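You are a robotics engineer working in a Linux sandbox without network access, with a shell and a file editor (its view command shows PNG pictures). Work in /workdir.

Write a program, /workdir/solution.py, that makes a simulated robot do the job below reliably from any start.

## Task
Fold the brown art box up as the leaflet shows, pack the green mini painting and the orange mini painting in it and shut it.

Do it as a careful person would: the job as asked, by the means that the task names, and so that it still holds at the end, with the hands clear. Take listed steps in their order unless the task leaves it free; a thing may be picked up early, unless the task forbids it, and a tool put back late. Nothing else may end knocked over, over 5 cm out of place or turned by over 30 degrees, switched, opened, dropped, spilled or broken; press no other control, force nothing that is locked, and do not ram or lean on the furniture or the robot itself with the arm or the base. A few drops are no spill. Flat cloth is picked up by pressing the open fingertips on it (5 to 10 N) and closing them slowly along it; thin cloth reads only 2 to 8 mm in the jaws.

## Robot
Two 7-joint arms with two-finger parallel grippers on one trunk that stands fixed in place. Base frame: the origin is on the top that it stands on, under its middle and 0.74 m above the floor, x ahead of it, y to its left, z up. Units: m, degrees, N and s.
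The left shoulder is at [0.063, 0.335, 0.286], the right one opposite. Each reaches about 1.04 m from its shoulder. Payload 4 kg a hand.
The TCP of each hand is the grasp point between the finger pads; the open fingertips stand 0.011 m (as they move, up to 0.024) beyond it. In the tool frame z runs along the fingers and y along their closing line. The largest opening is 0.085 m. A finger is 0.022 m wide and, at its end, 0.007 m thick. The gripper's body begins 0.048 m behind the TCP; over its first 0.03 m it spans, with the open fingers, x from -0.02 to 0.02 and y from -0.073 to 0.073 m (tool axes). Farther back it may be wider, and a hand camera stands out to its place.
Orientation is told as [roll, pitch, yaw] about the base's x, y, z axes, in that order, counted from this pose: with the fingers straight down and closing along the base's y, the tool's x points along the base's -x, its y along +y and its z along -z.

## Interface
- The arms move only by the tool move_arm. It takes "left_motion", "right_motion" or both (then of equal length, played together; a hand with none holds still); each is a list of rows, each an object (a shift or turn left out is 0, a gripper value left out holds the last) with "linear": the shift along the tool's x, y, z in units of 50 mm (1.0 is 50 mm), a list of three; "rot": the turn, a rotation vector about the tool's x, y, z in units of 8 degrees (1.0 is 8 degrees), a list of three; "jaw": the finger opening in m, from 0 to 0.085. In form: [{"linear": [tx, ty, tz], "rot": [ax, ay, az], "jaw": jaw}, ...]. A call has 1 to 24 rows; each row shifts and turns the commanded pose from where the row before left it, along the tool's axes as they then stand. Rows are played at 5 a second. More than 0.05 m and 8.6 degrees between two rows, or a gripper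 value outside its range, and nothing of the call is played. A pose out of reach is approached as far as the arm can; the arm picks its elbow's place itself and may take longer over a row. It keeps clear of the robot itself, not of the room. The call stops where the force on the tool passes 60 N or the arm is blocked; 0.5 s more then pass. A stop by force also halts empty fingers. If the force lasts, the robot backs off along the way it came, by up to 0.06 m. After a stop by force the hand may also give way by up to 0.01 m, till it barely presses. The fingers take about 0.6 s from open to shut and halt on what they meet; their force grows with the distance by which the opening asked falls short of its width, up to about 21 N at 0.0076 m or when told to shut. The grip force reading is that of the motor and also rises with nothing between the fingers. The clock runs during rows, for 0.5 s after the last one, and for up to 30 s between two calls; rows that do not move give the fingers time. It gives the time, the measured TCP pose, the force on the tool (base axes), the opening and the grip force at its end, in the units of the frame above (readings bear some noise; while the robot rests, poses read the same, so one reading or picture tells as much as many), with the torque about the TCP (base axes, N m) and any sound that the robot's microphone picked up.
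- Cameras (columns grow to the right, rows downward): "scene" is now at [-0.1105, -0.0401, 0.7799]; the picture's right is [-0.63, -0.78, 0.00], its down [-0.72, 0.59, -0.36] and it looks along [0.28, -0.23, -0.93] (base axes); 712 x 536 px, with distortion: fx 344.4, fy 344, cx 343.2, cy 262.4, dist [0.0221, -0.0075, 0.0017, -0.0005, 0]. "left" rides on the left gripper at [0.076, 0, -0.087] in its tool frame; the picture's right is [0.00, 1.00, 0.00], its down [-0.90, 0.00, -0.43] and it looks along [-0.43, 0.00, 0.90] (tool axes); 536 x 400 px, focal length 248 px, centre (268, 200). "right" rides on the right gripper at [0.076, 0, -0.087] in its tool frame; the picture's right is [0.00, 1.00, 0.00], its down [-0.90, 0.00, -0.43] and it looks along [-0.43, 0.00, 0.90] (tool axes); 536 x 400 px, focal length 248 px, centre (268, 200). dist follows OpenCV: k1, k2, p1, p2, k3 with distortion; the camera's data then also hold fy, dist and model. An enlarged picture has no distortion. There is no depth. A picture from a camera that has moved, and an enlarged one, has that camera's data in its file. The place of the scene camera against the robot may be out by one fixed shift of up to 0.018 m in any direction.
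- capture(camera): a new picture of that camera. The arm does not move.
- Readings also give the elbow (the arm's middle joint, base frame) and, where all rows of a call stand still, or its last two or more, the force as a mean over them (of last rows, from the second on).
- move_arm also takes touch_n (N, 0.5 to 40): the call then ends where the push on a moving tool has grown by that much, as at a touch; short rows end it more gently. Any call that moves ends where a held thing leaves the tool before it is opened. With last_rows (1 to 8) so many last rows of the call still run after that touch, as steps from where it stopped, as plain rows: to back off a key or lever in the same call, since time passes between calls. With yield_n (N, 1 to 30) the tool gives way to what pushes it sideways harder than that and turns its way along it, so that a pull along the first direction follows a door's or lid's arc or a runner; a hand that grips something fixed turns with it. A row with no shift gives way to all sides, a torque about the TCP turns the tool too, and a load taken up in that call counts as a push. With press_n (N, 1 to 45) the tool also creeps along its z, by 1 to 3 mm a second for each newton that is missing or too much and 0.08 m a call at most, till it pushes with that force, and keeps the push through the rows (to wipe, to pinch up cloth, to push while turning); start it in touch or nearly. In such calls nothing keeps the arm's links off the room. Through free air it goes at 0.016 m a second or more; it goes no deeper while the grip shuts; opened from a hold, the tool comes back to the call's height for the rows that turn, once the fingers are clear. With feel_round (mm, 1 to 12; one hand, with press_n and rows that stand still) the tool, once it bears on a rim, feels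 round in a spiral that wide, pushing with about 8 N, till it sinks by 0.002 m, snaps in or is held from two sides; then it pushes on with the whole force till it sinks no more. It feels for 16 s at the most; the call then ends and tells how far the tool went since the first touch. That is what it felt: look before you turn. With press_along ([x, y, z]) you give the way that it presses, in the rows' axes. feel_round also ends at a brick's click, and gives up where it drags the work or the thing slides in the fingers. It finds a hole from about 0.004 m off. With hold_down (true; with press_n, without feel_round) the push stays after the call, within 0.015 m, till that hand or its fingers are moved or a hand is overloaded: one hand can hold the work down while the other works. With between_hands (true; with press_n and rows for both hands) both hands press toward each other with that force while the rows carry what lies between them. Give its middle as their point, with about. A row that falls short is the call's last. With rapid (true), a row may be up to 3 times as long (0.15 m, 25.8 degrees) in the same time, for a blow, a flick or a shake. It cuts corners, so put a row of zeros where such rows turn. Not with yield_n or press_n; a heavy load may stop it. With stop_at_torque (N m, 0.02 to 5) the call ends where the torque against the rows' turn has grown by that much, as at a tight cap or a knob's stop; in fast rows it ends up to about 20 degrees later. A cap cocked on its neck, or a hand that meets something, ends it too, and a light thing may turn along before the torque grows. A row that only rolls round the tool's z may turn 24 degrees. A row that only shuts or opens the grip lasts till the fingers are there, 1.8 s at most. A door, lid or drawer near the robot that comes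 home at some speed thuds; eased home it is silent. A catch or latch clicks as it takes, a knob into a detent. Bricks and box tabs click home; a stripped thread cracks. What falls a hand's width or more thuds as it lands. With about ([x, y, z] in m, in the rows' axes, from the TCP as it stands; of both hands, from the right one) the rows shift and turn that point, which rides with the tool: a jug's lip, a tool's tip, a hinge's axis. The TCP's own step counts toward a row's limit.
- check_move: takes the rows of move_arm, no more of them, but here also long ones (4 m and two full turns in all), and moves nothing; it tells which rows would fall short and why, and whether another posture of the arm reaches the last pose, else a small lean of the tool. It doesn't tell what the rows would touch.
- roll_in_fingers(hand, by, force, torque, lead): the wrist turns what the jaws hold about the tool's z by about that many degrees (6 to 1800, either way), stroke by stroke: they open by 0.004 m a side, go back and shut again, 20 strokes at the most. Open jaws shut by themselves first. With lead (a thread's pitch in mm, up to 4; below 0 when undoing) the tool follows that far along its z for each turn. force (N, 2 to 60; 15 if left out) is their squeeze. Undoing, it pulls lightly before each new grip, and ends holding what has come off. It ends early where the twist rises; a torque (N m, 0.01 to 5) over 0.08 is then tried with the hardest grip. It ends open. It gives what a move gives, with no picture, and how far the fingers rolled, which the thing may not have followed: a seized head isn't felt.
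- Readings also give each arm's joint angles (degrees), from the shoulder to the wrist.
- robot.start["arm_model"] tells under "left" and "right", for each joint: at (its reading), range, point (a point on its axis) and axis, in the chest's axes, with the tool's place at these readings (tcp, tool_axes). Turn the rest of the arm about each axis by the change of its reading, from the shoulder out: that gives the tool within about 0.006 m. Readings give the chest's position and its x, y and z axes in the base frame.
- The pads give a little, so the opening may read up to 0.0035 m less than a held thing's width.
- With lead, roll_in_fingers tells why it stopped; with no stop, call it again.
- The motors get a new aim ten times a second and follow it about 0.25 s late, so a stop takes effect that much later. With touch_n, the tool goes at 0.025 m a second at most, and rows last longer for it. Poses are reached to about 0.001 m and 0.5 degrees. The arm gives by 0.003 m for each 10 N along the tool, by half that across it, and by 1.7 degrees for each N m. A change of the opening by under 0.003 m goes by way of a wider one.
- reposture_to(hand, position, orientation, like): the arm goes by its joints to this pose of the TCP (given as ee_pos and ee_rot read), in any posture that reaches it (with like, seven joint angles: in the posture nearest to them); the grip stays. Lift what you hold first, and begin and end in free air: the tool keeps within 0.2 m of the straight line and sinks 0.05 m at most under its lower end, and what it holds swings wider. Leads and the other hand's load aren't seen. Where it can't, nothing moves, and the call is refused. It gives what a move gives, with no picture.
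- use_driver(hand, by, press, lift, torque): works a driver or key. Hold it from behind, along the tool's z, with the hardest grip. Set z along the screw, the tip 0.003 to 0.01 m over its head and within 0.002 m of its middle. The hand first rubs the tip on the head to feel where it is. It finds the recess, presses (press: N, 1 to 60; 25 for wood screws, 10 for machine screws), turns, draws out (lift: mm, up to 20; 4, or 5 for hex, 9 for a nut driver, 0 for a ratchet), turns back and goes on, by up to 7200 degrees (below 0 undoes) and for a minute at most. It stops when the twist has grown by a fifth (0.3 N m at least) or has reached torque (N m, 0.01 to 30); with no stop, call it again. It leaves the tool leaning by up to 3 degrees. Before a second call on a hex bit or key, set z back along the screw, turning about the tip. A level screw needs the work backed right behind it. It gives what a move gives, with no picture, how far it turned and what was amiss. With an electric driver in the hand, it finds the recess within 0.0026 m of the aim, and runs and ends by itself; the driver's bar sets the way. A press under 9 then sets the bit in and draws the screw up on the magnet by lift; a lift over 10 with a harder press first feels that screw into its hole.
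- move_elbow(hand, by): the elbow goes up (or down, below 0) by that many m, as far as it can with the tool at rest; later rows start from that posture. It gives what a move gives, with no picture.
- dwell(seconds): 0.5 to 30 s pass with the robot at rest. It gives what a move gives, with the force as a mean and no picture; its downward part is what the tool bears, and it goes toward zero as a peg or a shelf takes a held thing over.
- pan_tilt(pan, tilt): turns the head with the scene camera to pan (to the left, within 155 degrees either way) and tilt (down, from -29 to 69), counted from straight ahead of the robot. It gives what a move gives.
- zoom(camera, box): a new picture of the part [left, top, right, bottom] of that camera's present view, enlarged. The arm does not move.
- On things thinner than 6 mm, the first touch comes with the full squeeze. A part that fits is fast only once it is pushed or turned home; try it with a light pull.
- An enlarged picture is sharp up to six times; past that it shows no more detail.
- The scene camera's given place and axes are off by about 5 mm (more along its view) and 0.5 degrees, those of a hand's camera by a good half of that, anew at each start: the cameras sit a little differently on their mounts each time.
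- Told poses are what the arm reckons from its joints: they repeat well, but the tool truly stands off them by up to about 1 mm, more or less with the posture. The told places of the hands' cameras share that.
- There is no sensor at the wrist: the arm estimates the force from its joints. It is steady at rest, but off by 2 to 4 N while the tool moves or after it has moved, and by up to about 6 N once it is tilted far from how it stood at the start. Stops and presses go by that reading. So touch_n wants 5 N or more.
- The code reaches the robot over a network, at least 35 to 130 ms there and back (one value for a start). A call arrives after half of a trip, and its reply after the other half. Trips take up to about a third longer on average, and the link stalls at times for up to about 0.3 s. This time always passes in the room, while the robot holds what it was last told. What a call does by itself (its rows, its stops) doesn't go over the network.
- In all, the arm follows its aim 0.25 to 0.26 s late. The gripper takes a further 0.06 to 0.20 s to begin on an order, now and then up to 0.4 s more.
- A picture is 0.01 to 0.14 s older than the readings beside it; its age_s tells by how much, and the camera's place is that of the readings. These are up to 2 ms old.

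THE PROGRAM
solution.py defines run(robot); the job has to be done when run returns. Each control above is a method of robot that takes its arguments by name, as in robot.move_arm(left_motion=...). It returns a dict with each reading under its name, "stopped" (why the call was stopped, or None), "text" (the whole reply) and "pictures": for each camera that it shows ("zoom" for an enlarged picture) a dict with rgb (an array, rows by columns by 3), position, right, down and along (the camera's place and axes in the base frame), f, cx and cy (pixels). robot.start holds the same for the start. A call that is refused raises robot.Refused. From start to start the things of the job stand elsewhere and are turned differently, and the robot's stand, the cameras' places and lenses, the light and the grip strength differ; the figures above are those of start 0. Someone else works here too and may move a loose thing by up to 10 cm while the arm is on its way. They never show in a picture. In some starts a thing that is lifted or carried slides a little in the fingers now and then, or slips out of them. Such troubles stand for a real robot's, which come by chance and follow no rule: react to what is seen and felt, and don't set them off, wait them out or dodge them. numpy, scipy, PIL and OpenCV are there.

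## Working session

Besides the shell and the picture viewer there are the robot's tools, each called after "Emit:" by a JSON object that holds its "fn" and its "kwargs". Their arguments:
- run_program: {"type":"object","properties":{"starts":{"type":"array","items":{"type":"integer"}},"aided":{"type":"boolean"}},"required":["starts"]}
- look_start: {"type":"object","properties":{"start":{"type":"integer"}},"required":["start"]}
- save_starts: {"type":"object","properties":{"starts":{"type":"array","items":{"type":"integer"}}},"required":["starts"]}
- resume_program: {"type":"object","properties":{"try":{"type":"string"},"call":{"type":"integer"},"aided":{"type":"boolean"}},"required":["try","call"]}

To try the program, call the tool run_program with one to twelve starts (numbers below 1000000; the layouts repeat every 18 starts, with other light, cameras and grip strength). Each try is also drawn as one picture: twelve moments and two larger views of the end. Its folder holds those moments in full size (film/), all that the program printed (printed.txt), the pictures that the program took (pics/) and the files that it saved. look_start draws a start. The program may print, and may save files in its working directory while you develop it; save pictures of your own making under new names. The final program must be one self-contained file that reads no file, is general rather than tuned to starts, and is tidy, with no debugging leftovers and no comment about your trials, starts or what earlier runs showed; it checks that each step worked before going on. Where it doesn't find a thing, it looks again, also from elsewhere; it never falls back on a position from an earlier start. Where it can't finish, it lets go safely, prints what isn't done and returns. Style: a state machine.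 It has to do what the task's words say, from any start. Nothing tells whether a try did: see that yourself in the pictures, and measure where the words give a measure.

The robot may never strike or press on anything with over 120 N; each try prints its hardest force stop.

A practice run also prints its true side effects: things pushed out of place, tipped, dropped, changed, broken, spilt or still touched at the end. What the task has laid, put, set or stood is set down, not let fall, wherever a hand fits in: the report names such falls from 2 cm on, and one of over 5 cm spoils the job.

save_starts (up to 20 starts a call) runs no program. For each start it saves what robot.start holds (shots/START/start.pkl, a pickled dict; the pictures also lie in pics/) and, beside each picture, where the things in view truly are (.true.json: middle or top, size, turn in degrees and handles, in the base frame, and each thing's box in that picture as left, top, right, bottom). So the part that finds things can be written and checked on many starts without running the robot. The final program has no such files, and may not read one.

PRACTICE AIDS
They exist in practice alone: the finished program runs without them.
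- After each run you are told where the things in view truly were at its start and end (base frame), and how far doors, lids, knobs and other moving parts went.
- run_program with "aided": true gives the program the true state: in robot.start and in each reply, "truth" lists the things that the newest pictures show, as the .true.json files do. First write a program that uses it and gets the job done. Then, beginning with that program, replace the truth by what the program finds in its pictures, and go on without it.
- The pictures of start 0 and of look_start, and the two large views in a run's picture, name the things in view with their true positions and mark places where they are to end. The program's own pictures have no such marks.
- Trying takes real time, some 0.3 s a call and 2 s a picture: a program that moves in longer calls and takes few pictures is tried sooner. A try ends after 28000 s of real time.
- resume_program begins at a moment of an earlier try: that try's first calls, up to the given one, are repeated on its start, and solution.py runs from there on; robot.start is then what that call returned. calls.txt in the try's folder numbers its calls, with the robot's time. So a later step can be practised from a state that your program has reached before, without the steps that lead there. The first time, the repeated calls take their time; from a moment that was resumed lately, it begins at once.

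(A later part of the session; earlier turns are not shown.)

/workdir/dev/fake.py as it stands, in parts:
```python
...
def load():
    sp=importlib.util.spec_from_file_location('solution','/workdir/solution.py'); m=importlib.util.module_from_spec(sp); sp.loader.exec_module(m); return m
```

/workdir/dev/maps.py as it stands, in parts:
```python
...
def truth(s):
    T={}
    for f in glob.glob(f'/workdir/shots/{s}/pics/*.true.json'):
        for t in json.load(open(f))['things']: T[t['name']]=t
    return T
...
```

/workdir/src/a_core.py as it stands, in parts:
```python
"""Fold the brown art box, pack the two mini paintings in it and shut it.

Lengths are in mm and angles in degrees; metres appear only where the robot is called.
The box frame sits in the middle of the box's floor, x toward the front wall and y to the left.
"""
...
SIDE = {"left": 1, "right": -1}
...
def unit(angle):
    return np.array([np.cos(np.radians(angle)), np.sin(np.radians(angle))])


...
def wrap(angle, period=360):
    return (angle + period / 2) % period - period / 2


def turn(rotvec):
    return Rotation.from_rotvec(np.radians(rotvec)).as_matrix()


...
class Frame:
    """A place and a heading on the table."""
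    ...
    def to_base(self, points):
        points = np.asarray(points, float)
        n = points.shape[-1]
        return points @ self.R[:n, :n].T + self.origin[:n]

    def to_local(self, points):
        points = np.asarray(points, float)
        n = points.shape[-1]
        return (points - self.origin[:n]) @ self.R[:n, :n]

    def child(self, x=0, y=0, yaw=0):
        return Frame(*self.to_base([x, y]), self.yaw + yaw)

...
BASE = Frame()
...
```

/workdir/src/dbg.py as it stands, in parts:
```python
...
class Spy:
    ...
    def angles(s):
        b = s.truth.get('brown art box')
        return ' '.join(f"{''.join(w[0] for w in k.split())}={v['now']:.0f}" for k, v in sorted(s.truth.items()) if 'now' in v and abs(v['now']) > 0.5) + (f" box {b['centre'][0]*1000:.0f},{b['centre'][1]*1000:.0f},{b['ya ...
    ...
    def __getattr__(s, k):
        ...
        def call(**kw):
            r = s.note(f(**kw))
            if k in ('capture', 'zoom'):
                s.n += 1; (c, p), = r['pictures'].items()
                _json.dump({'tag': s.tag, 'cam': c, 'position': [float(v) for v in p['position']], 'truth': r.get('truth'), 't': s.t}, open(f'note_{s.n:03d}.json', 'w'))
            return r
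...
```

View /tmp/m.png

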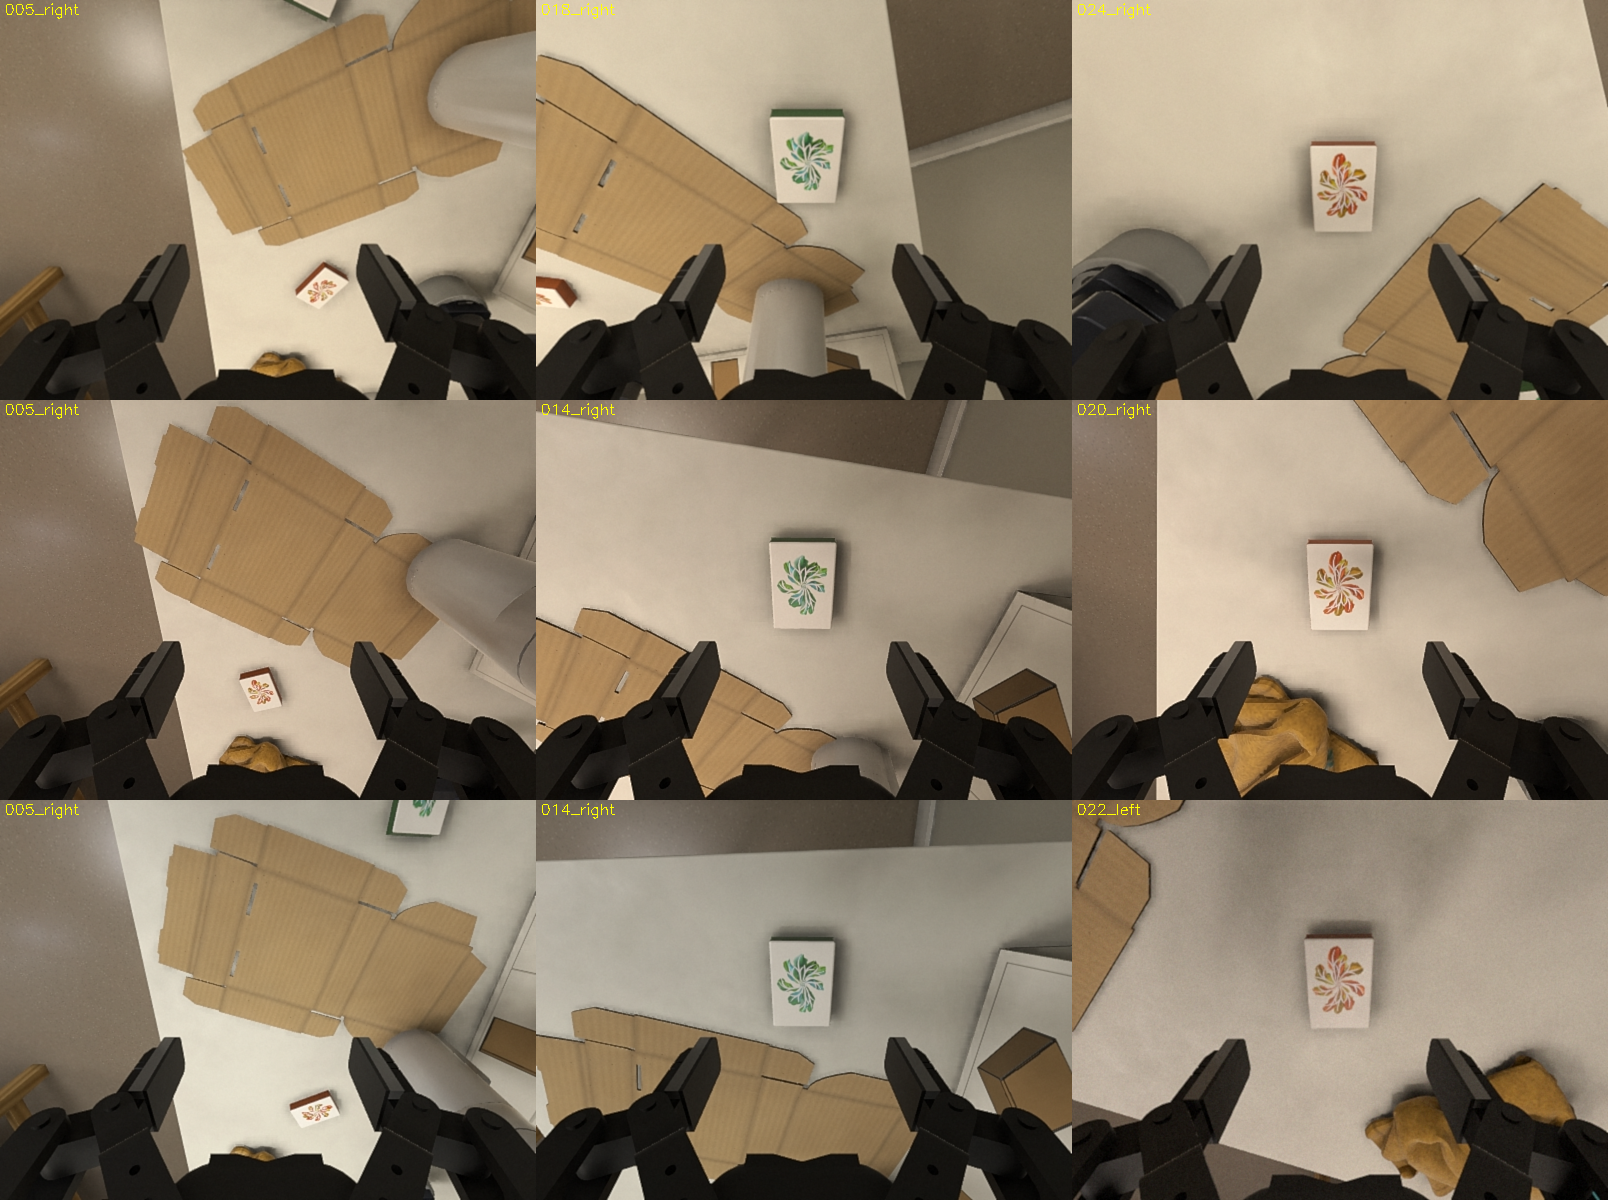

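```bash
cd /workdir/src; cat > b_vision.py <<'E'
# ---------------------------------------------------------------- the box as a model

CARD = 3.0
PAINTING = np.array([76.0, 51.0, 16.0])


def band(x0, x1, half0, half1=None):
    return [(x0, -half0), (x1, -(half1 or half0)), (x1, half1 or half0), (x0, half0)]


def list_panels():
    """name: (parent, a point of its crease, the way it lies from the crease, its outline when flat)."""
    panels = {
        "floor": (None, (0, 0), 0, band(-66.5, 66.5, 76.5)),
        "front wall": ("floor", (66.5, 0), 0, band(66.5, 109.7, 77)),
        "wall top": ("front wall", (109.7, 0), 0, band(109.7, 116.4, 74)),
        "inner wall": ("wall top", (116.4, 0), 0, band(116.4, 157, 71)),
        "back wall": ("floor", (-66.5, 0), 180, band(-66.5, -109.5, 77)),
        "lid": ("back wall", (-109.5, 0), 180, band(-109.5, -232, 72.5)),
        "flap": ("lid", (-232, 0), 180, band(-232, -268, 67, 55.5)),
    }
    halves = {
        "side": ("floor", (0, 76.5), 90, [(-63.3, 76.5), (63.3, 76.5), (63.3, 119.5), (-63.3, 119.5)]),
        "front ear": ("{} side", (63.3, 0), 0, [(63.3, 80), (118, 80), (118, 108), (99, 117.3), (63.3, 117.3)]),
        "back ear": ("{} side", (-63.3, 0), 180,
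                     [(-63.3, 80), (-113.5, 80), (-113.5, 108), (-94, 117.3), (-63.3, 117.3)]),
        "tab": ("inner wall", (157, 0), 0, [(157, 25), (160.2, 25), (160.2, 59), (157, 59)]),
        "wing": ("lid", (0, 72.3), 90, [(-116.5, 72.3), (-120.5, 80.5), (-131.5, 92.5), (-154.7, 107),
                                        (-213.5, 107), (-226.5, 72.3)]),
    }
    for (hand, side), (name, (parent, crease, way, outline)) in product(SIDE.items(), halves.items()):
        panels[f"{hand} {name}"] = (parent.format(hand), np.multiply(crease, (1, side)), way * side,
                                    np.multiply(outline, (1, side)))
    return panels


PANELS = list_panels()


def slabs(folds):
    """The corners of every panel in the box frame, for the fold angles given by name."""
    placed, corners = {None: (np.eye(3), np.zeros(3))}, {}
    for name, (parent, crease, way, outline) in PANELS.items():
        R, t = placed[parent]
        pivot, bend = np.r_[crease, CARD / 2], turn(folds.get(name, 0) * np.r_[unit(way - 90), 0])
        R, t = placed[name] = R @ bend, t + R @ (pivot - bend @ pivot)
        corners[name] = np.array([(x, y, z) for z in (0, CARD) for x, y in outline]) @ R.T + t
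    return corners


# ---------------------------------------------------------------- pictures

MOUNT_ERROR = {"scene": np.repeat([12, 0.5], 3), "left": np.repeat([3, 0.3], 3), "right": np.repeat([3, 0.3], 3)}


class Grid:
    """Square cells on the table, rows along the frame's x and columns along its y."""

    def __init__(self, frame, xs, ys, cell):
        self.frame, self.cell, self.corner = frame, cell, np.array([xs[0], ys[0]], float)
        self.xs, self.ys = (np.arange(a, b + cell / 2, cell) for a, b in (xs, ys))
        self.points = frame.to_base(np.stack(np.meshgrid(self.xs, self.ys, indexing="ij"), -1))

    def index(self, points):
        return (self.frame.to_local(points) - self.corner) / self.cell

    def paint(self, shapes):
        """Which cells lie in the convex hulls of the given sets of points."""
        mask = np.zeros(self.points.shape[:2], np.uint8)
        for shape in shapes:
            hull = cv2.convexHull(np.round(16 * self.index(shape)[:, ::-1]).astype(np.int32))
            cv2.fillConvexPoly(mask, hull, 1, shift=4)
        return mask

    def look_up(self, image, points):
        i = np.clip(np.round(self.index(points)).astype(int), 0, np.array(image.shape[:2]) - 1)
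        return image[i[..., 0], i[..., 1]]


class View:
    """A picture whose colours are logarithms of their share of the table's white."""

    def __init__(self, camera, shot, mounts):
        self.camera, self.shot, self.mounts = camera, shot, mounts
        colour = np.log(np.asarray(shot["rgb"], np.float32) + 6)
        low, high = np.percentile(colour[..., 2], [80, 96])
        self.colour = colour - np.median(colour[(colour[..., 2] >= low) & (colour[..., 2] <= high)], axis=0)

    def place(self, mount=None):
        """The camera's true place and axes, given how it sits on its mount."""
        mount = self.mounts[self.camera] if mount is None else mount
        axes = np.array([self.shot[key] for key in ("right", "down", "along")], float).T
        return 1000 * np.asarray(self.shot["position"], float) + axes @ mount[:3], axes @ turn(mount[3:])

    def rays(self, points, height=0.0):
        eye, axes = self.place()
        return (np.concatenate([points, np.full(points.shape[:-1] + (1,), height)], -1) - eye) @ axes

    def read(self, points, height=0.0):
        """The colours seen toward a 2-D array of x, y points at one height; NaN outside the picture."""
        rays, shot = self.rays(points, height), self.shot
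        x, y = np.moveaxis(rays[..., :2] / np.maximum(rays[..., 2:], 1e-3), -1, 0)
        r2 = np.minimum(x * x + y * y, 3)
        k1, k2, p1, p2, k3 = shot.get("dist", np.zeros(5))
        k = 1 + r2 * (k1 + r2 * (k2 + r2 * k3))
        u = shot["cx"] - 0.5 + shot["f"] * (x * k + 2 * p1 * x * y + p2 * (r2 + 2 * x * x))
        v = shot["cy"] - 0.5 + shot.get("fy", shot["f"]) * (y * k + 2 * p2 * x * y + p1 * (r2 + 2 * y * y))
        u, v = (np.clip(w, -9, 9999).astype(np.float32) for w in (u, v))
        return cv2.remap(self.colour, u, v, cv2.INTER_LINEAR, borderValue=(np.nan,) * 3)

    def shadow(self, points, mount=None):
        """Where points appear on the table's plane."""
        eye = self.place(mount)[0]
        return eye[:2] + (points - eye)[:, :2] * eye[2] / np.maximum(eye[2] - points[:, 2:], 20)


def tint(colour):
    return colour[..., 0] - colour[..., 2]


def ramp(value, zero, one):
    return np.clip((value - zero) / (one - zero), 0, 1)


def card_likeness(colour):
    """+1 on brown card, -1 off it, 0 where the picture does not tell."""
    t, yellow = tint(colour), colour[..., 1] - colour[..., 2]
    like = ramp(t, 0.25, 0.42) * ramp(t, 1.25, 1.0) * ramp(yellow / np.maximum(t, 0.1), 0.3, 0.45)
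    return np.nan_to_num((2 * like - 1) * ramp(colour[..., 0], -1.7, -1.3))


# ---------------------------------------------------------------- finding the box


def silhouette(view, box, folds):
    return [view.shadow(box.to_base(corners)) for corners in slabs(folds).values()]


def search_box(view, guess, folds, span, yaw_span):
    """The coarse pose, within the spans, whose silhouette best matches the card in the picture."""
    cell, ring = 4.0, np.ones((9, 9), np.uint8)
    best = (-np.inf, guess)
    for yaw in np.arange(-yaw_span, yaw_span + 1, 3):
        frame = guess.child(yaw=yaw)
        inside = Grid(frame, (-340, 220), (-180, 180), cell).paint(silhouette(view, frame, folds))
        kernel = 2.0 * inside - cv2.dilate(inside, ring) - 0.7 * cv2.erode(inside, ring)
        grid = Grid(frame, (-340 - span, 220 + span), (-180 - span, 180 + span), cell)
        card = card_likeness(view.read(grid.points)).astype(np.float32)
        score = cv2.matchTemplate(card, kernel.astype(np.float32), cv2.TM_CCORR) / np.abs(kernel).sum()
        at = np.array(np.unravel_index(score.argmax(), score.shape))
        if score.max() > best[0]:
            best = (score.max(), frame.child(*(at * cell - span)))
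    return best[1]


def outline(view, box, folds, skip):
    """Points of the model (box frame) that lie on its silhouette, with their outward directions."""
    points, normals, corners = [], [], slabs(folds)
    shapes = dict(zip(corners, silhouette(view, box, folds)))
    for name, shape in shapes.items():
        hull = cv2.convexHull(shape.astype(np.float32), returnPoints=False).ravel()
        for i, j in zip(hull, np.roll(hull, -1)):
            along = shape[j] - shape[i]
            length = np.linalg.norm(along)
            if length > 9 and name not in skip:
                normal = np.array([along[1], -along[0]]) / length
                normal *= np.sign(normal @ (shape[i] - shape.mean(0)))
                shares = np.linspace(3, length - 3, int(length / 4))[:, None] / length
                points += list(corners[name][i] + shares * (corners[name][j] - corners[name][i]))
                normals += [normal] * len(shares)
    points, normals = np.array(points), np.array(normals)
    grid = Grid(box, (-400, 260), (-230, 230), 1.0)
    mask, seen = grid.paint(shapes.values()), view.shadow(box.to_base(points))
    free = ~np.any([grid.look_up(mask, seen + d * normals) for d in (2, 4, 7)], axis=0)
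    return points[free], normals[free]


def match_outline(view, box, folds, skip, reach):
    """Pairs outline points with the card's edge seen near them; also counts the points in sight."""
    points, normals = outline(view, box, folds, skip)
    seen = view.shadow(box.to_base(points))
    offsets = np.arange(-reach - 3, reach + 3.1, 0.5)
    lines = seen[:, None] + offsets[:, None] * normals[:, None]
    colour = np.mean([view.read(lines + d * normals[:, None, ::-1] * (1, -1)) for d in (-1.3, 0, 1.3)], axis=0)
    in_sight = np.isfinite(colour).all((1, 2)) & (np.nan_to_num(colour[:, -1, 0]) > -1.3)
    profile = np.clip(np.nan_to_num(tint(colour)), 0, 0.7)
    kernel = np.array([[1, 2, 2, 3, 3, 2, 0, -2, -3, -3, -2, -2, -1]], np.float32) / 13
    step = cv2.filter2D(profile, -1, kernel)[:, 6:-6]
    row, i = np.arange(len(step)), (step * (1 - 0.3 * np.abs(offsets[6:-6]) / reach))[:, 1:-1].argmax(1) + 1
    before, peak, after = step[row, i - 1], step[row, i], step[row, i + 1]
    found = offsets[6 + i] + 0.25 * np.clip((after - before) / np.maximum(2 * peak - before - after, 1e-6), -2, 2)
    good = in_sight & (peak > 0.17) & (np.abs(found) < reach - 0.6)
    return points[good], normals[good], view.rays((seen + found[:, None] * normals)[good]), in_sight.sum()


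def fit_box(views, box, folds, skip=(), calibrate=False):
    """Refine the box's pose, and if asked the cameras' mounts, on the silhouette's edges.

    Returns the pose and the share of the outline in sight that agrees with it.
    """
    cameras = sorted({view.camera for view in views}) if calibrate else []
    mounts, start = views[0].mounts, box
    for reach in (10, 5, 3):
        matches = [match_outline(view, box, folds, skip, reach) for view in views]
        if sum(len(match[0]) for match in matches) < 25:
            return box, 0.0

        def misses(x):
            frame, found = Frame(*x[:3]), []
            tried = {**mounts, **dict(zip(cameras, x[3:].reshape(-1, 6)))}
            for view, (points, normals, rays, _) in zip(views, matches):
                eye, axes = view.place(tried[view.camera])
                rays = rays @ axes.T
                edge = eye[:2] - rays[:, :2] * eye[2] / rays[:, 2:]
                found.append(np.sum((view.shadow(frame.to_base(points), tried[view.camera]) - edge) * normals, 1))
            return np.concatenate(found)

        def cost(x):
            miss = misses(x) / (reach / 5)
            priors = [x[3 + 6 * i:9 + 6 * i] / MOUNT_ERROR[camera] for i, camera in enumerate(cameras)]
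            return np.concatenate([0.5 * np.sign(miss) * np.sqrt(np.log1p(miss ** 2)),
                                   (x[:3] - [start.x, start.y, start.yaw]) / 20, *priors])

        x = least_squares(cost, np.concatenate([[box.x, box.y, box.yaw], *[mounts[c] for c in cameras]]),
                          x_scale="jac", max_nfev=25).x
        box = Frame(*x[:3])
        mounts.update(zip(cameras, x[3:].reshape(-1, 6)))
    return box, np.sum(np.abs(misses(x)) < 1.5) / max(sum(match[3] for match in matches), 1)


def fold_angle(view, box, folds, name, angles):
    """The first of the angles at which that panel's silhouette matches the picture about as well as at any."""
    grid = Grid(box, (-400, 260), (-200, 200), 1.0)
    card = card_likeness(view.read(grid.points))
    score = np.array([np.sum(card * grid.paint(silhouette(view, box, {**folds, name: a}))) for a in angles])
    return float(angles[np.argmax(score > score.max() - 6)])


# ---------------------------------------------------------------- finding the paintings and the table

HUES = {"green": lambda c: ramp(c[..., 1] - c[..., 0], 0.04, 0.2),
        "orange": lambda c: ramp(c[..., 0] - c[..., 1], 0.06, 0.3) * ramp(c[..., 0], -1.3, -0.9)}


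def painting_scores(view, hue, grid, height, yaw):
    """For every cell: how much it looks like the middle of a white canvas with a flower of that hue."""
    colour = np.nan_to_num(view.read(grid.points, height), nan=-3)
    colourful = ramp(colour.max(-1) - colour.min(-1), 0.1, 0.35)
    white = (1 - colourful) * ramp(colour[..., 2], -0.9, -0.5)
    cells = np.arange(-int(52 / grid.cell), int(52 / grid.cell) + 1) * grid.cell
    local = np.abs(Frame(yaw=yaw).to_local(np.stack(np.meshgrid(cells, cells, indexing="ij"), -1)))
    depth = np.min(PAINTING[:2] / 2 - local, axis=-1)
    blur = max(2.0, grid.cell)

    def mean(image, weight):
        return cv2.filter2D(image.astype(np.float32), -1, (weight / weight.sum()).astype(np.float32))

    flower = mean(HUES[hue](colour), 1.0 * (np.linalg.norm(local / (26, 18), axis=-1) < 1))
    margin = mean(white, 1.0 * ((depth > 1) & (depth < 6)))
    light = np.clip(colour[..., 2], np.median(colour[..., 2]) - 0.5, None)
    rim = mean(light, ramp(np.abs(depth - blur), blur, 0)) - mean(light, ramp(np.abs(depth + blur), blur, 0))
    return ramp(flower, 0, 0.25) * ramp(margin, 0.45, 0.8), rim


def find_painting(view, hue, grid, height=PAINTING[2]):
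    """The painting's pose (x along its long side) if the picture shows it within the grid."""
    def best(grid, yaws):
        found = []
        for yaw in yaws:
            likeness, rim = painting_scores(view, hue, grid, height, yaw)
            score = likeness * (0.1 + np.clip(rim, 0, None))
            at = np.unravel_index(score.argmax(), score.shape)
            found.append((score[at], likeness[at], Frame(*grid.points[at], grid.frame.yaw + yaw)))
        return max(found, key=lambda entry: entry[0])

    score, likeness, pose = best(grid, range(-90, 90, 12))
    if likeness > 0.4:
        score, likeness, pose = best(Grid(pose, (-62, 62), (-62, 62), 1.0), np.arange(-12, 12.1, 1.5))
    return pose if likeness > 0.5 and score > 0.1 else None


def table_edges(view):
    """The x of the table's front edge and the y of its right edge."""
    grid = Grid(BASE, (-40, 700), (-1000, 500), 2.0)
    colour = view.read(grid.points)
    light = cv2.GaussianBlur(colour[..., 2], (0, 0), 1)
    top = np.nan_to_num(ramp(np.abs(tint(colour)), 0.2, 0.1) * ramp(light, -0.6, -0.35))
    drop = np.nan_to_num(ramp(light[:-6] - light[6:], 0.1, 0.8)) * top[:-6]
    front = np.argmax(cv2.GaussianBlur(drop.sum(1), (0, 0), 1.5).ravel() * (grid.xs[3:-3] > 250)) + 3
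    drop = (np.nan_to_num(ramp(light[:, 6:] - light[:, :-6], 0.1, 0.5)) * top[:, 6:])[:front]
    right = np.argmax(cv2.GaussianBlur(drop.sum(0), (0, 0), 1.5).ravel() * (grid.ys[3:-3] < -250)) + 3
    return grid.xs[front], grid.ys[right]


def clutter(view, grid, known):
    """Cells under coloured things that are larger than a painting and not among the known shapes."""
    colour = np.nan_to_num(view.read(grid.points))
    coloured = (colour.max(-1) - colour.min(-1) > 0.45) & ~cv2.dilate(grid.paint(known), np.ones((9, 9))).astype(bool)
    coloured = cv2.morphologyEx(coloured.astype(np.uint8), cv2.MORPH_OPEN, np.ones((3, 3)))
    count, labels, stats, _ = cv2.connectedComponentsWithStats(coloured)
    return coloured & (stats[:, cv2.CC_STAT_AREA] * grid.cell ** 2 > 2 * PAINTING[0] * PAINTING[1])[labels]


E
cat > /workdir/dev/vt.py <<'E'
"offline helpers for the vision code"
import sys,glob,json,pickle,time,os
src=''.join(open(f).read() for f in sorted(glob.glob('/workdir/src/[ab]_*.py')))
exec(src)
np.set_printoptions(precision=2,suppress=True,linewidth=200)
def shot(f):
    f=f.replace('.png',''); j=json.load(open(f+'.json')); j['rgb']=cv2.imread(f+'.png')[:,:,::-1].copy(); return j
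def zero(): return {c:np.zeros(6) for c in('scene','left','right')}
def tframe(t): return Frame(t['centre'][0]*1000,t['centre'][1]*1000,t['yaw']-90)
def start_truth(s):
    T={}
    for f in glob.glob(f'/workdir/shots/{s}/pics/*.true.json'):
        for t in json.load(open(f))['things']: T[t['name']]=t
    return T
def notes(d):
    "pictures of a run with their notes"
    P=[(f,np.array(json.load(open(f[:-4]+'.json'))['position'])) for f in sorted(glob.glob(d+'/pics/*.png'))]; out=[]; k=0
    P=[p for p in P if '/000_' not in p[0]]
    for n in sorted(glob.glob(d+'/note_*.json')):
        n=json.load(open(n))
        while k<len(P) and (np.abs(P[k][1]-n['position']).max()>2e-4): k+=1
        if k==len(P): break
        n['file']=P[k][0]; n['T']={t['name'].replace('brown art box ',''):t for t in n['truth'] or []}; out.append(n); k+=1
    return out
def diff(a,b,per=360): return np.array([a.x-b.x,a.y-b.y,wrap(a.yaw-b.yaw,per)])
E
cd /workdir; cat > /tmp/v1.py <<'E'
exec(open('/workdir/dev/vt.py').read())
for s in range(18):
    t0=time.time(); T=start_truth(s); M=zero(); v=View('scene',shot(f'/workdir/shots/{s}/pics/000_scene'),M)
    B=search_box(v,Frame(250,-250,0),{},400,60); t1=time.time(); B,q=fit_box([v],B,{})
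    G=Grid(BASE,(-40,480),(-800,400),3.0); P={h:find_painting(v,h,G) for h in HUES}; e=table_edges(v)
    G=Grid(BASE,(100,e[0]-10),(e[1]+10,500),4.0); c=clutter(v,G,silhouette(v,B,{}))
    d=diff(B,tframe(T['brown art box']))
    print(s,d,f'{q:.2f}',*[None if P[h] is None else diff(P[h],tframe(T[h+' mini painting']),180)-[d[0],d[1],0] for h in HUES],np.array(e)-d[:2],G.points[c>0][:,1].min()-d[1] if c.any() else None,f'{t1-t0:.1f} {time.time()-t1:.1f}')
E
python3 /tmp/v1.py
```

```text
0 [ -6.8  -15.03  -0.54] 0.37 [-4.51  1.08 -0.5 ] [-0.98 -2.37  0.5 ] [ 398.8  -506.97] 143.02760222979998 0.4 1.1
1 [ -3.96 -15.39   0.11] 0.82 [ 2.53 -1.01  0.  ] [-0.54  0.26  1.5 ] [ 403.96 -410.61] 251.39235495723378 0.4 1.1
2 [10.83 -9.36  0.1 ] 0.08 [ 1.25 -1.82 -0.5 ] [ 3.27  1.47 -0.5 ] [ 409.17 -412.64] 253.3594649073703 0.4 1.1
3 [ 2.3   6.79 -0.02] 0.16 [ 0.2  -1.66  0.5 ] [-1.3  -1.79  1.  ] [ 405.7  -410.79] 251.20836783427978 0.4 1.1
4 [-4.82 13.85  0.01] 0.37 [-1.08  3.15  0.  ] [-0.8   1.05 -1.  ] [ 402.82 -605.85] 52.14840635404431 0.4 1.1
5 [-9.54 -4.75 -0.  ] 0.35 [ 1.54 -0.25  0.  ] [0.54 0.75 1.5 ] [ 405.54 -459.25] 202.7517842955373 0.4 1.1
6 [ 5.81 -1.51 -0.39] 0.61 [-2.43 -2.39 -1.  ] [ 0.78 -0.3  -0.5 ] [ 404.19 -410.49] 247.50984730330237 0.4 1.1
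7 [-7.11 -9.08  0.06] 0.33 [-1.94  4.77  0.5 ] [-2.74  0.67  1.  ] [ 399.11 -404.92] 249.07790823548353 0.4 1.1
8 [  7.72 -10.07   0.37] 0.19 [252.39 843.27  20.  ] [-1.08 -1.19  0.5 ] [ 452.28 -657.93] 0.0655753604339111 0.4 1.1
9 [ 6.23 11.1  -0.52] 0.47 [265.88 837.89  80.5 ] [4.77 0.9  0.  ] [ 461.77 -659.1 ] 2.8973109520879348 0.4 1.1
10 [-7.86 12.94 -0.02] 0.64 [-0.14  0.06  0.  ] [0.09 0.25 0.  ] [ 403.86 -406.94] 251.06220932968813 0.4 1.1
11 [-0.28 -6.48  0.09] 0.78 [ 1.47  1.71 -0.5 ] [1.39 0.48 1.  ] [ 406.28 -407.52] 250.47817840221967 0.4 1.2
12 [-9.1  -1.99  0.63] 0.31 [-4.53  2.63  0.5 ] [-2.9 -4.9 -1. ] [ 395.1  -404.01] 241.99347713395858 0.4 1.2
13 [-8.45 -5.51  0.14] 0.40 [-0.22  1.03  1.  ] [-3.74 -2.4   0.  ] [ 398.45 -406.49] 247.514412584809 0.5 1.2
14 [-4.93 -8.49 -1.  ] 0.00 [244.16 858.79 -53.5 ] [4.19 3.13 0.5 ] [ 460.93 -659.51] 6.490973023729907 0.4 1.2
15 [-4.95  7.26 -0.54] 0.00 [1.95 6.74 0.5 ] [ 2.95 -1.99  1.5 ] [ 448.95 -751.26] -105.26230809167947 0.5 1.3
16 [  7.24 -14.98  -0.34] 0.49 [0.16 0.73 0.5 ] [-1.32 -3.61  0.  ] [ 400.76 -407.02] 246.9783925254021 0.5 1.2
17 [ 3.12 24.92  0.56] 0.45 [0.19 0.13 0.  ] [ -24.1  -113.23   37.5 ] [ 404.88 -406.92] 251.08186065686334 0.4 1.1
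```

```bash
cd /workdir; cat > /tmp/v2.py <<'E'
exec(open('/workdir/dev/vt.py').read())
ims=[]
for s in (0,5,8,14,15,17,2,12):
    T=start_truth(s); M=zero(); v=View('scene',shot(f'/workdir/shots/{s}/pics/000_scene'),M)
    B=search_box(v,Frame(250,-250,0),{},400,60); B,q=fit_box([v],B,{}); d=diff(B,tframe(T['brown art box']))
    col=[]
    for h in HUES:
        P=tframe(T[h+' mini painting']); P=Frame(P.x+d[0],P.y+d[1],P.yaw); G=Grid(P,(-60,60),(-60,60),0.6)
        c=np.nan_to_num(v.read(G.points,16)); col.append(np.clip(np.exp(c)*200,0,255).astype(np.uint8)[:,:,::-1])
        G=Grid(P,(-62,62),(-62,62),1.0); l,r=painting_scores(v,h,G,16,0); sc=l*(0.1+r); at=np.unravel_index(sc.argmax(),sc.shape)
        c=v.read(Grid(P,(-18,18),(-12,12),1.0).points,16).mean((0,1))
        print(s,h,at,f'{l[at]:.2f} {r[at]:.2f}',c-c[1])
    ims.append(np.vstack(col))
cv2.imwrite('/tmp/m.png',np.hstack(ims))
for s in (8,9,14):
    v=View('scene',shot(f'/workdir/shots/{s}/pics/000_scene'),zero()); P=find_painting(v,'green',Grid(BASE,(-40,480),(-800,400),3.0))
    l,r=painting_scores(v,'green',Grid(P,(-62,62),(-62,62),1.0),16,0); c=v.read(Grid(P,(-18,18),(-12,12),1.0).points,16).mean((0,1)); print(s,P,l[62,62],r[62,62],c-c[1])
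E
python3 /tmp/v2.py | sed 's/np.int64//g'
```

```text
0 green ((58), (61)) 1.00 0.30 [-0.15  0.   -0.06]
0 orange ((59), (62)) 1.00 0.30 [ 0.13  0.   -0.13]
5 green ((62), (64)) 1.00 0.33 [-0.15  0.   -0.07]
5 orange ((62), (63)) 0.93 0.34 [ 0.12  0.   -0.12]
8 green ((64), (60)) 1.00 0.05 [-0.13  0.   -0.05]
8 orange ((61), (61)) 1.00 0.24 [ 0.14  0.   -0.15]
14 green ((63), (62)) 1.00 0.06 [-0.14  0.   -0.04]
14 orange ((65), (67)) 0.96 0.25 [ 0.12  0.   -0.09]
15 green ((56), (64)) 1.00 0.27 [-0.15  0.   -0.07]
15 orange ((61), (65)) 1.00 0.28 [ 0.15  0.   -0.14]
17 green ((62), (62)) 1.00 0.31 [-0.15  0.   -0.06]
17 orange ((61), (32)) 0.40 0.05 [ 0.01  0.   -0.1 ]
2 green ((64), (61)) 1.00 0.29 [-0.14  0.   -0.05]
2 orange ((65), (64)) 0.65 0.27 [ 0.1   0.   -0.08]
12 green ((64), (57)) 1.00 0.30 [-0.13  0.   -0.04]
12 orange ((66), (67)) 0.90 0.27 [ 0.11  0.   -0.08]
8 (411.1, 254.2) mm, 0.0 degrees 1.0 0.14180467 [-0.21  0.    0.02]
9 (422.1, 284.0) mm, -1.5 degrees 1.0 0.1505368 [-0.24  0.    0.03]
14 (407.2, 264.3) mm, -1.5 degrees 1.0 0.12754776 [-0.22  0.    0.03]
```

View /tmp/m.png

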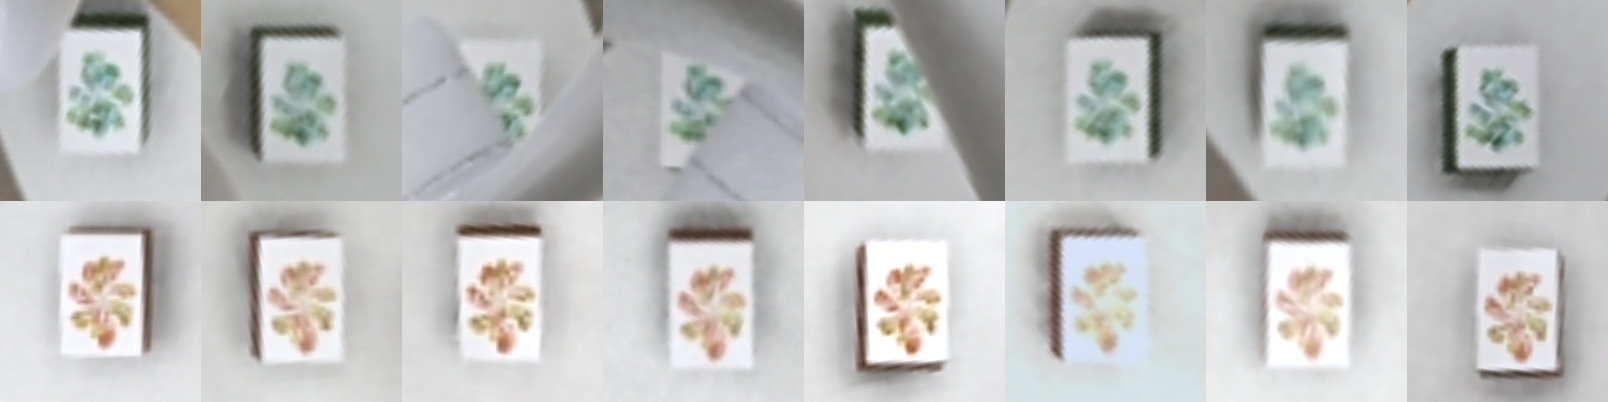

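```bash
cd /workdir; python3 - <<'E'
import re
p='src/b_vision.py'; s=open(p).read()
a=s.index('HUES = {'); b=s.index('def table_edges')
s=s[:a]+'''# How each flower differs from its white margin, in red and in blue, each less green.
HUES = {"green": np.array([-0.15, -0.06]), "orange": np.array([0.11, -0.14])}


def painting_scores(colour, hue, cell, yaw):
    """For every cell: how much it looks like the middle of a canvas with that flower, and how sharp its rim is."""
    cells = np.arange(-int(52 / cell), int(52 / cell) + 1) * cell
    local = Frame(yaw=yaw).to_local(np.stack(np.meshgrid(cells, cells, indexing="ij"), -1))
    depth = np.min(PAINTING[:2] / 2 - np.abs(local), axis=-1)
    margin, blur = (depth > 1.5) & (depth < 7), max(2.0, cell)

    def mean(image, weight):
        return cv2.filter2D(np.ascontiguousarray(image, np.float32), -1, (weight / weight.sum()).astype(np.float32))

    chroma = colour[..., [0, 2]] - colour[..., 1:2]
    flower = mean(chroma, np.linalg.norm(local / (22, 15), axis=-1) < 1) - mean(chroma, margin)
    strength = flower @ HUES[hue] / (HUES[hue] @ HUES[hue])
    off_hue = np.linalg.norm(flower - strength[..., None] * HUES[hue], axis=-1)
    white = ramp(np.ptp(colour, axis=-1), 0.4, 0.2) * ramp(colour[..., 2], -0.9, -0.5)
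    clean = np.min([mean(white, margin & (local @ unit(a) > 10)) for a in range(0, 360, 90)], axis=0)
    light = np.clip(colour[..., 2], np.median(colour[..., 2]) - 0.5, None)
    rim = mean(light, ramp(np.abs(depth - blur), blur, 0)) - mean(light, ramp(np.abs(depth + blur), blur, 0))
    return ramp(strength, 0.2, 0.55) * ramp(strength, 2.2, 1.6) * ramp(off_hue, 0.11, 0.06) * ramp(clean, 0.5, 0.8), rim


def find_painting(view, hue, grid, height=PAINTING[2]):
    """The painting's pose (x along its long side) if the picture shows it within the grid."""
    def best(grid, yaws):
        colour, found = np.nan_to_num(view.read(grid.points, height), nan=-3), []
        for yaw in yaws:
            likeness, rim = painting_scores(colour, hue, grid.cell, yaw)
            score = likeness * np.clip(rim, 0, 0.6)
            at = np.unravel_index(score.argmax(), score.shape)
            found.append((score[at], Frame(*grid.points[at], grid.frame.yaw + yaw)))
        return max(found, key=lambda entry: entry[0])

    score, pose = best(grid, range(-90, 90, 12))
    if score > 0.04:
        score, pose = best(Grid(pose, (-62, 62), (-62, 62), 1.0), np.arange(-12, 12.1, 1.5))
    return pose if score > 0.09 else None


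'''+s[b:]
open(p,'w').write(s)
E
python3 /tmp/v1.py | cut -c1-100; cat > /tmp/v3.py <<'E'
exec(open('/workdir/dev/vt.py').read())
for d in sorted(glob.glob('/workdir/runs/040_*')):
    N=notes(d); M=zero(); V=[View(n['cam'],shot(n['file']),M) for n in N if n['tag']=='blank']; T=tframe(N[1]['T']['brown art box'])
    B=search_box(V[0],T.child(20,-15,7),{},100,15); print(d[-7:],'coarse',diff(B,T),end=' ')
    for v in V: b,q=fit_box([v],B,{}); print(diff(b,T),f'{q:.2f}',end=' ')
    t0=time.time(); B,q=fit_box(V,B,{},calibrate=True); print('\n  cal',diff(B,T),f'{q:.2f}',M['right'],f'{time.time()-t0:.1f}s',[table_edges(v)[0] for v in V],end=' ')
    for v in V: b,q=fit_box([v],B,{}); print(diff(b,T),end=' ')
    sv=View('scene',shot(N[0]['file']),M); b,q=fit_box([sv],search_box(sv,B,{},60,3),{})
    print('\n  ',end='')
    for n in N:
        if n['tag'] in HUES:
            P=tframe(n['T'][n['tag']+' mini painting']); p=find_painting(View(n['cam'],shot(n['file']),M),n['tag'],Grid(P.child(13,-9,25),(-150,150),(-150,150),3.0)); print(n['tag'],n['cam'],p and diff(p,P,180),end=' ')
    print()
E
python3 /tmp/v3.py | sed 's/np.float64//g'
```

```text
0 [ -6.8  -15.03  -0.54] 0.37 [-4.51  1.08 -0.5 ] [-0.98 -2.37  0.5 ] [ 398.8  -506.97] 143.02760222
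1 [ -3.96 -15.39   0.11] 0.82 [ 2.53 -1.01  0.  ] [-0.54  0.26  0.  ] [ 403.96 -410.61] 251.39235495
2 [10.83 -9.36  0.1 ] 0.08 [ 1.25 -1.82 -0.5 ] [ 2.17  2.36 -0.5 ] [ 409.17 -412.64] 253.35946490737
3 [ 2.3   6.79 -0.02] 0.16 [ 0.2  -1.66  0.5 ] [-0.71 -0.98 -0.5 ] [ 405.7  -410.79] 251.20836783427
4 [-4.82 13.85  0.01] 0.37 [-1.08  3.15  0.  ] [-0.8   1.05 -1.  ] [ 402.82 -605.85] 52.148406354044
5 [-9.54 -4.75 -0.  ] 0.35 [ 1.54 -0.25  0.  ] [-0.33  1.25  1.5 ] [ 405.54 -459.25] 202.75178429553
6 [ 5.81 -1.51 -0.39] 0.61 [-2.43 -2.39 -1.  ] [ 1.37 -1.11 -0.5 ] [ 404.19 -410.49] 247.50984730330
7 [-7.11 -9.08  0.06] 0.33 [-1.94  4.77  0.5 ] [-3.48  0.   -0.5 ] [ 399.11 -404.92] 249.07790823548
8 [  7.72 -10.07   0.37] 0.19 None [-1.08 -1.19  0.5 ] [ 452.28 -657.93] 0.0655753604339111 0.4 1.9
9 [ 6.23 11.1  -0.52] 0.47 None [4.77 0.9  0.  ] [ 461.77 -659.1 ] 2.8973109520879348 0.4 1.8
10 [-7.86 12.94 -0.02] 0.64 [-0.14  0.06  0.  ] [-0.12 -0.73  0.  ] [ 403.86 -406.94] 251.0622093296
11 [-0.28 -6.48  0.09] 0.78 [ 1.47  1.71 -0.5 ] [1.39 0.48 1.  ] [ 406.28 -407.52] 250.4781784022196
12 [-9.1  -1.99  0.63] 0.31 [-4.53  2.63  0.5 ] [-2.9 -4.9 -1. ] [ 395.1  -404.01] 241.9934771339585
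13 [-8.45 -5.51  0.14] 0.40 [-0.22  1.03  1.  ] [-3.22 -2.97  0.  ] [ 398.45 -406.49] 247.5144125848
14 [-4.93 -8.49 -1.  ] 0.00 None [3.55 4.39 0.5 ] [ 460.93 -659.51] 6.490973023729907 0.4 1.8
15 [-4.95  7.26 -0.54] 0.00 [1.95 6.74 0.5 ] [ 2.95 -1.99  1.5 ] [ 448.95 -751.26] -105.262308091679
16 [  7.24 -14.98  -0.34] 0.49 [0.16 0.73 0.5 ] [-1.73 -2.7   0.  ] [ 400.76 -407.02] 246.9783925254
17 [ 3.12 24.92  0.56] 0.45 [0.19 0.13 0.  ] [-0.62  0.22  0.  ] [ 404.88 -406.92] 251.0818606568633
_start0 coarse [-7.52  6.04  1.  ] [-5.15  3.21 -0.05] 0.66 [ 1.25 -5.23  0.18] 0.50 
  cal [-2.1   0.   -0.01] 0.86 [-2.37 -2.38 -4.54  0.1  -0.16 -0.04] 0.1s [(404.0), (404.0)] [-2.1  -0.   -0.06] [-2.1   0.01  0.02] 
  green right [-0.2   0.84 -0.5 ] orange right [-0.86 -0.01 -0.5 ] 
start11 coarse [-2.9   3.19  1.  ] [-2.67  1.9   0.31] 0.72 [ 2.98 -1.82  0.17] 0.82 
  cal [-0.31  0.53  0.21] 0.85 [-1.7  -0.95  1.13  0.15 -0.17 -0.06] 0.1s [(406.0), (408.0)] [-0.3   0.55  0.23] [-0.31  0.53  0.19] 
  orange right [-0.08  1.16  1.  ] 
start13 coarse [ 1.06  1.43 -2.  ] [ 1.88  3.72 -0.23] 0.66 [-2.37 -0.71 -0.13] 0.97 
  cal [-0.52  0.95 -0.11] 0.93 [ 1.5  -1.47 -2.97 -0.02  0.14  0.04] 0.1s [(406.0), (406.0)] [-0.51  0.96 -0.09] [-0.52  0.94 -0.12] 
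  
start15 coarse [ 7.62 -1.5   1.  ] [ 9.19 -1.33 -0.57] 0.38 [ 5.44 -1.96 -0.41] 0.43 
  cal [ 1.37 -2.18 -0.48] 0.90 [ 0.33  0.65 -6.56 -0.04  0.14  0.06] 0.1s [(458.0), (456.0)] [ 1.37 -2.17 -0.48] [ 1.36 -2.18 -0.49] 
  green right [ 1.02 -1.17 -0.5 ] orange left [-0.54  0.15  1.  ] 
_start4 coarse [-0.06  0.7   1.  ] [ 1.42 -1.21  0.23] 0.62 [1.87 0.66 0.07] 0.79 
  cal [ 1.69 -0.06 -0.01] 0.76 [-1.8   0.67 -1.48 -0.06  0.23  0.13] 0.1s [(406.0), (406.0)] [ 1.68 -0.05  0.  ] [ 1.69 -0.06 -0.02] 
  green right [ 1.51  0.53 -0.5 ] orange right [ 1.68 -0.17 -0.5 ] 
_start9 coarse [-3.5   2.52  1.  ] [-0.51 -0.54 -0.25] 0.44 [ 0.8  -0.84 -0.52] 0.52 
  cal [-0.1  -0.65 -0.08] 0.81 [ 0.48 -0.89 -4.31  0.01 -0.25 -0.13] 0.1s [(456.0), (456.0)] [-0.09 -0.62 -0.04] [-0.08 -0.65 -0.16] 
  green right [ 2.21 -0.92 -0.5 ] orange right [ 0.74 -0.28 -0.5 ] 
```

```bash
cd /workdir; cat > /tmp/v4.py <<'E'
exec(open('/workdir/dev/vt.py').read())
RES=[]
for d in sorted(glob.glob('/workdir/runs/040_*')):
    N=notes(d); M=zero(); V=[View(n['cam'],shot(n['file']),M) for n in N if n['tag']=='blank']; T=tframe(N[1]['T']['brown art box'])
    B=search_box(V[0],T,{},40,3); B,q=fit_box(V,B,{},calibrate=True)
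    Ms=[match_outline(v,B,{},(),3) for v in V]
    def mis(x):
        o=[]
        for v,(p,n,r,_) in zip(V,Ms):
            eye,ax=v.place(x[3:9]); W=turn([x[9],x[10],0]); tc=eye-[0,0,100]; eye=tc+W@(eye-tc); ax=W@ax
            r=r@ax.T; e=eye[:2]-r[:,:2]*eye[2]/r[:,2:]; P=Frame(*x[:3]).to_base(p); sh=eye[:2]+(P-eye)[:,:2]*eye[2]/(eye[2]-P[:,2:])
            o.append(np.sum((sh-e)*n,1))
        return np.concatenate(o)
    def cost(x): m=mis(x)/0.6; return np.r_[0.5*np.sign(m)*np.sqrt(np.log1p(m*m)),x[3:9]/MOUNT_ERROR['left'],x[9:]/0.3]
    x=least_squares(cost,np.r_[B.x,B.y,B.yaw,M['right'],0,0],x_scale='jac').x
    print(d[-7:],diff(B,T),diff(Frame(*x[:3]),T),x[9:],np.median(abs(mis(x))))
    RES.append(np.c_[np.vstack([m[0] for m in Ms]),np.vstack([m[1]@B.R[:2,:2] for m in Ms]),mis(x)])
R=np.vstack(RES); R[:,1]=abs(R[:,1]); R[:,4]=abs(R[:,4]); from collections import defaultdict; D=defaultdict(list)
for r in R: D[(int(round(np.degrees(np.arctan2(r[4],r[3]))/4)*4),int(r[0]//40*40) if r[4]>0.97 else int(round(r[0]/12)*12))].append(r)
for k in sorted(D,key=lambda k:k[1]):
    a=np.array(D[k])
    if len(a)>12: print(k,len(a),f'x {a[:,0].min():.0f}..{a[:,0].max():.0f} y {a[:,1].min():.0f}..{a[:,1].max():.0f} model-seen {np.median(a[:,5]):.2f} sd {a[:,5].std():.2f}')
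E
python3 /tmp/v4.py
```

```text
_start0 [-2.1   0.   -0.01] [-1.26  0.24  0.02] [ 0.04 -0.16] 0.18802756396267556
start11 [-0.31  0.53  0.21] [-0.43  0.53  0.21] [-0.    0.02] 0.1983649808972024
start13 [-0.52  0.95 -0.11] [-0.49  0.77 -0.11] [-0.04 -0.01] 0.1937799440749457
start15 [ 1.37 -2.17 -0.48] [ 1.16 -2.18 -0.48] [-0.    0.04] 0.16932926463094092
_start4 [ 1.69 -0.06 -0.01] [ 1.71  0.02 -0.01] [ 0.02 -0.01] 0.1917729250961594
_start9 [-0.1  -0.65 -0.08] [-0.15 -0.66 -0.08] [-0.    0.01] 0.2022455392533613
(108, -264) 14 x -265..-261 y 56..58 model-seen 0.06 sd 0.15
(180, -264) 153 x -268..-268 y 2..53 model-seen -0.02 sd 0.13
(108, -252) 27 x -258..-246 y 59..62 model-seen -0.23 sd 0.23
(92, -240) 21 x -229..-202 y 72..107 model-seen 0.15 sd 0.19
(88, -240) 21 x -229..-202 y 72..107 model-seen 0.14 sd 0.33
(108, -240) 19 x -242..-235 y 64..66 model-seen -0.42 sd 0.31
(160, -228) 23 x -225..-223 y 75..82 model-seen -0.03 sd 0.12
(160, -216) 55 x -221..-215 y 86..104 model-seen 0.08 sd 0.24
(92, -200) 56 x -198..-162 y 107..107 model-seen 0.15 sd 0.34
(88, -200) 64 x -198..-162 y 107..107 model-seen 0.19 sd 0.11
(56, -156) 16 x -152..-152 y 105..105 model-seen 0.25 sd 0.46
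(56, -144) 53 x -149..-141 y 99..103 model-seen -0.53 sd 0.37
(44, -132) 46 x -129..-127 y 88..90 model-seen -1.27 sd 0.33
(56, -132) 44 x -138..-134 y 94..96 model-seen -0.80 sd 0.37
(92, -120) 39 x -117..-83 y 72..117 model-seen -0.18 sd 0.16
(28, -120) 23 x -118..-118 y 75..75 model-seen -0.25 sd 0.44
(44, -120) 46 x -125..-123 y 83..85 model-seen -1.49 sd 0.37
(88, -120) 35 x -116..-83 y 72..117 model-seen -0.17 sd 0.13
(116, -108) 66 x -111..-104 y 109..113 model-seen 0.05 sd 0.13
(180, -108) 156 x -114..-110 y 74..105 model-seen -0.43 sd 0.19
(116, -96) 44 x -100..-97 y 114..116 model-seen -0.11 sd 0.13
(92, -80) 106 x -79..-40 y 117..120 model-seen 0.08 sd 0.22
(88, -80) 134 x -79..-40 y 117..120 model-seen 0.11 sd 0.19
(92, -40) 83 x -36..-0 y 120..120 model-seen 0.15 sd 0.10
(88, -40) 139 x -36..-0 y 120..120 model-seen 0.12 sd 0.09
(92, 0) 88 x 0..36 y 120..120 model-seen 0.13 sd 0.10
(88, 0) 146 x 0..36 y 120..120 model-seen 0.14 sd 0.09
(92, 40) 94 x 40..77 y 117..120 model-seen 0.08 sd 0.19
(88, 40) 146 x 40..77 y 117..120 model-seen 0.15 sd 0.19
(88, 80) 85 x 81..119 y 71..117 model-seen -0.18 sd 0.75
(92, 80) 52 x 81..119 y 71..117 model-seen -0.16 sd 0.56
(64, 96) 22 x 102..102 y 116..116 model-seen -0.05 sd 0.08
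(64, 108) 66 x 105..112 y 111..114 model-seen 0.02 sd 0.12
(88, 120) 153 x 123..154 y 71..71 model-seen -0.90 sd 0.71
(0, 120) 165 x 118..118 y 83..105 model-seen -0.59 sd 0.15
(64, 120) 21 x 115..115 y 109..109 model-seen 0.11 sd 0.08
(92, 120) 52 x 123..154 y 71..71 model-seen -0.99 sd 0.72
(0, 156) 387 x 157..160 y 0..68 model-seen 0.10 sd 0.24
```

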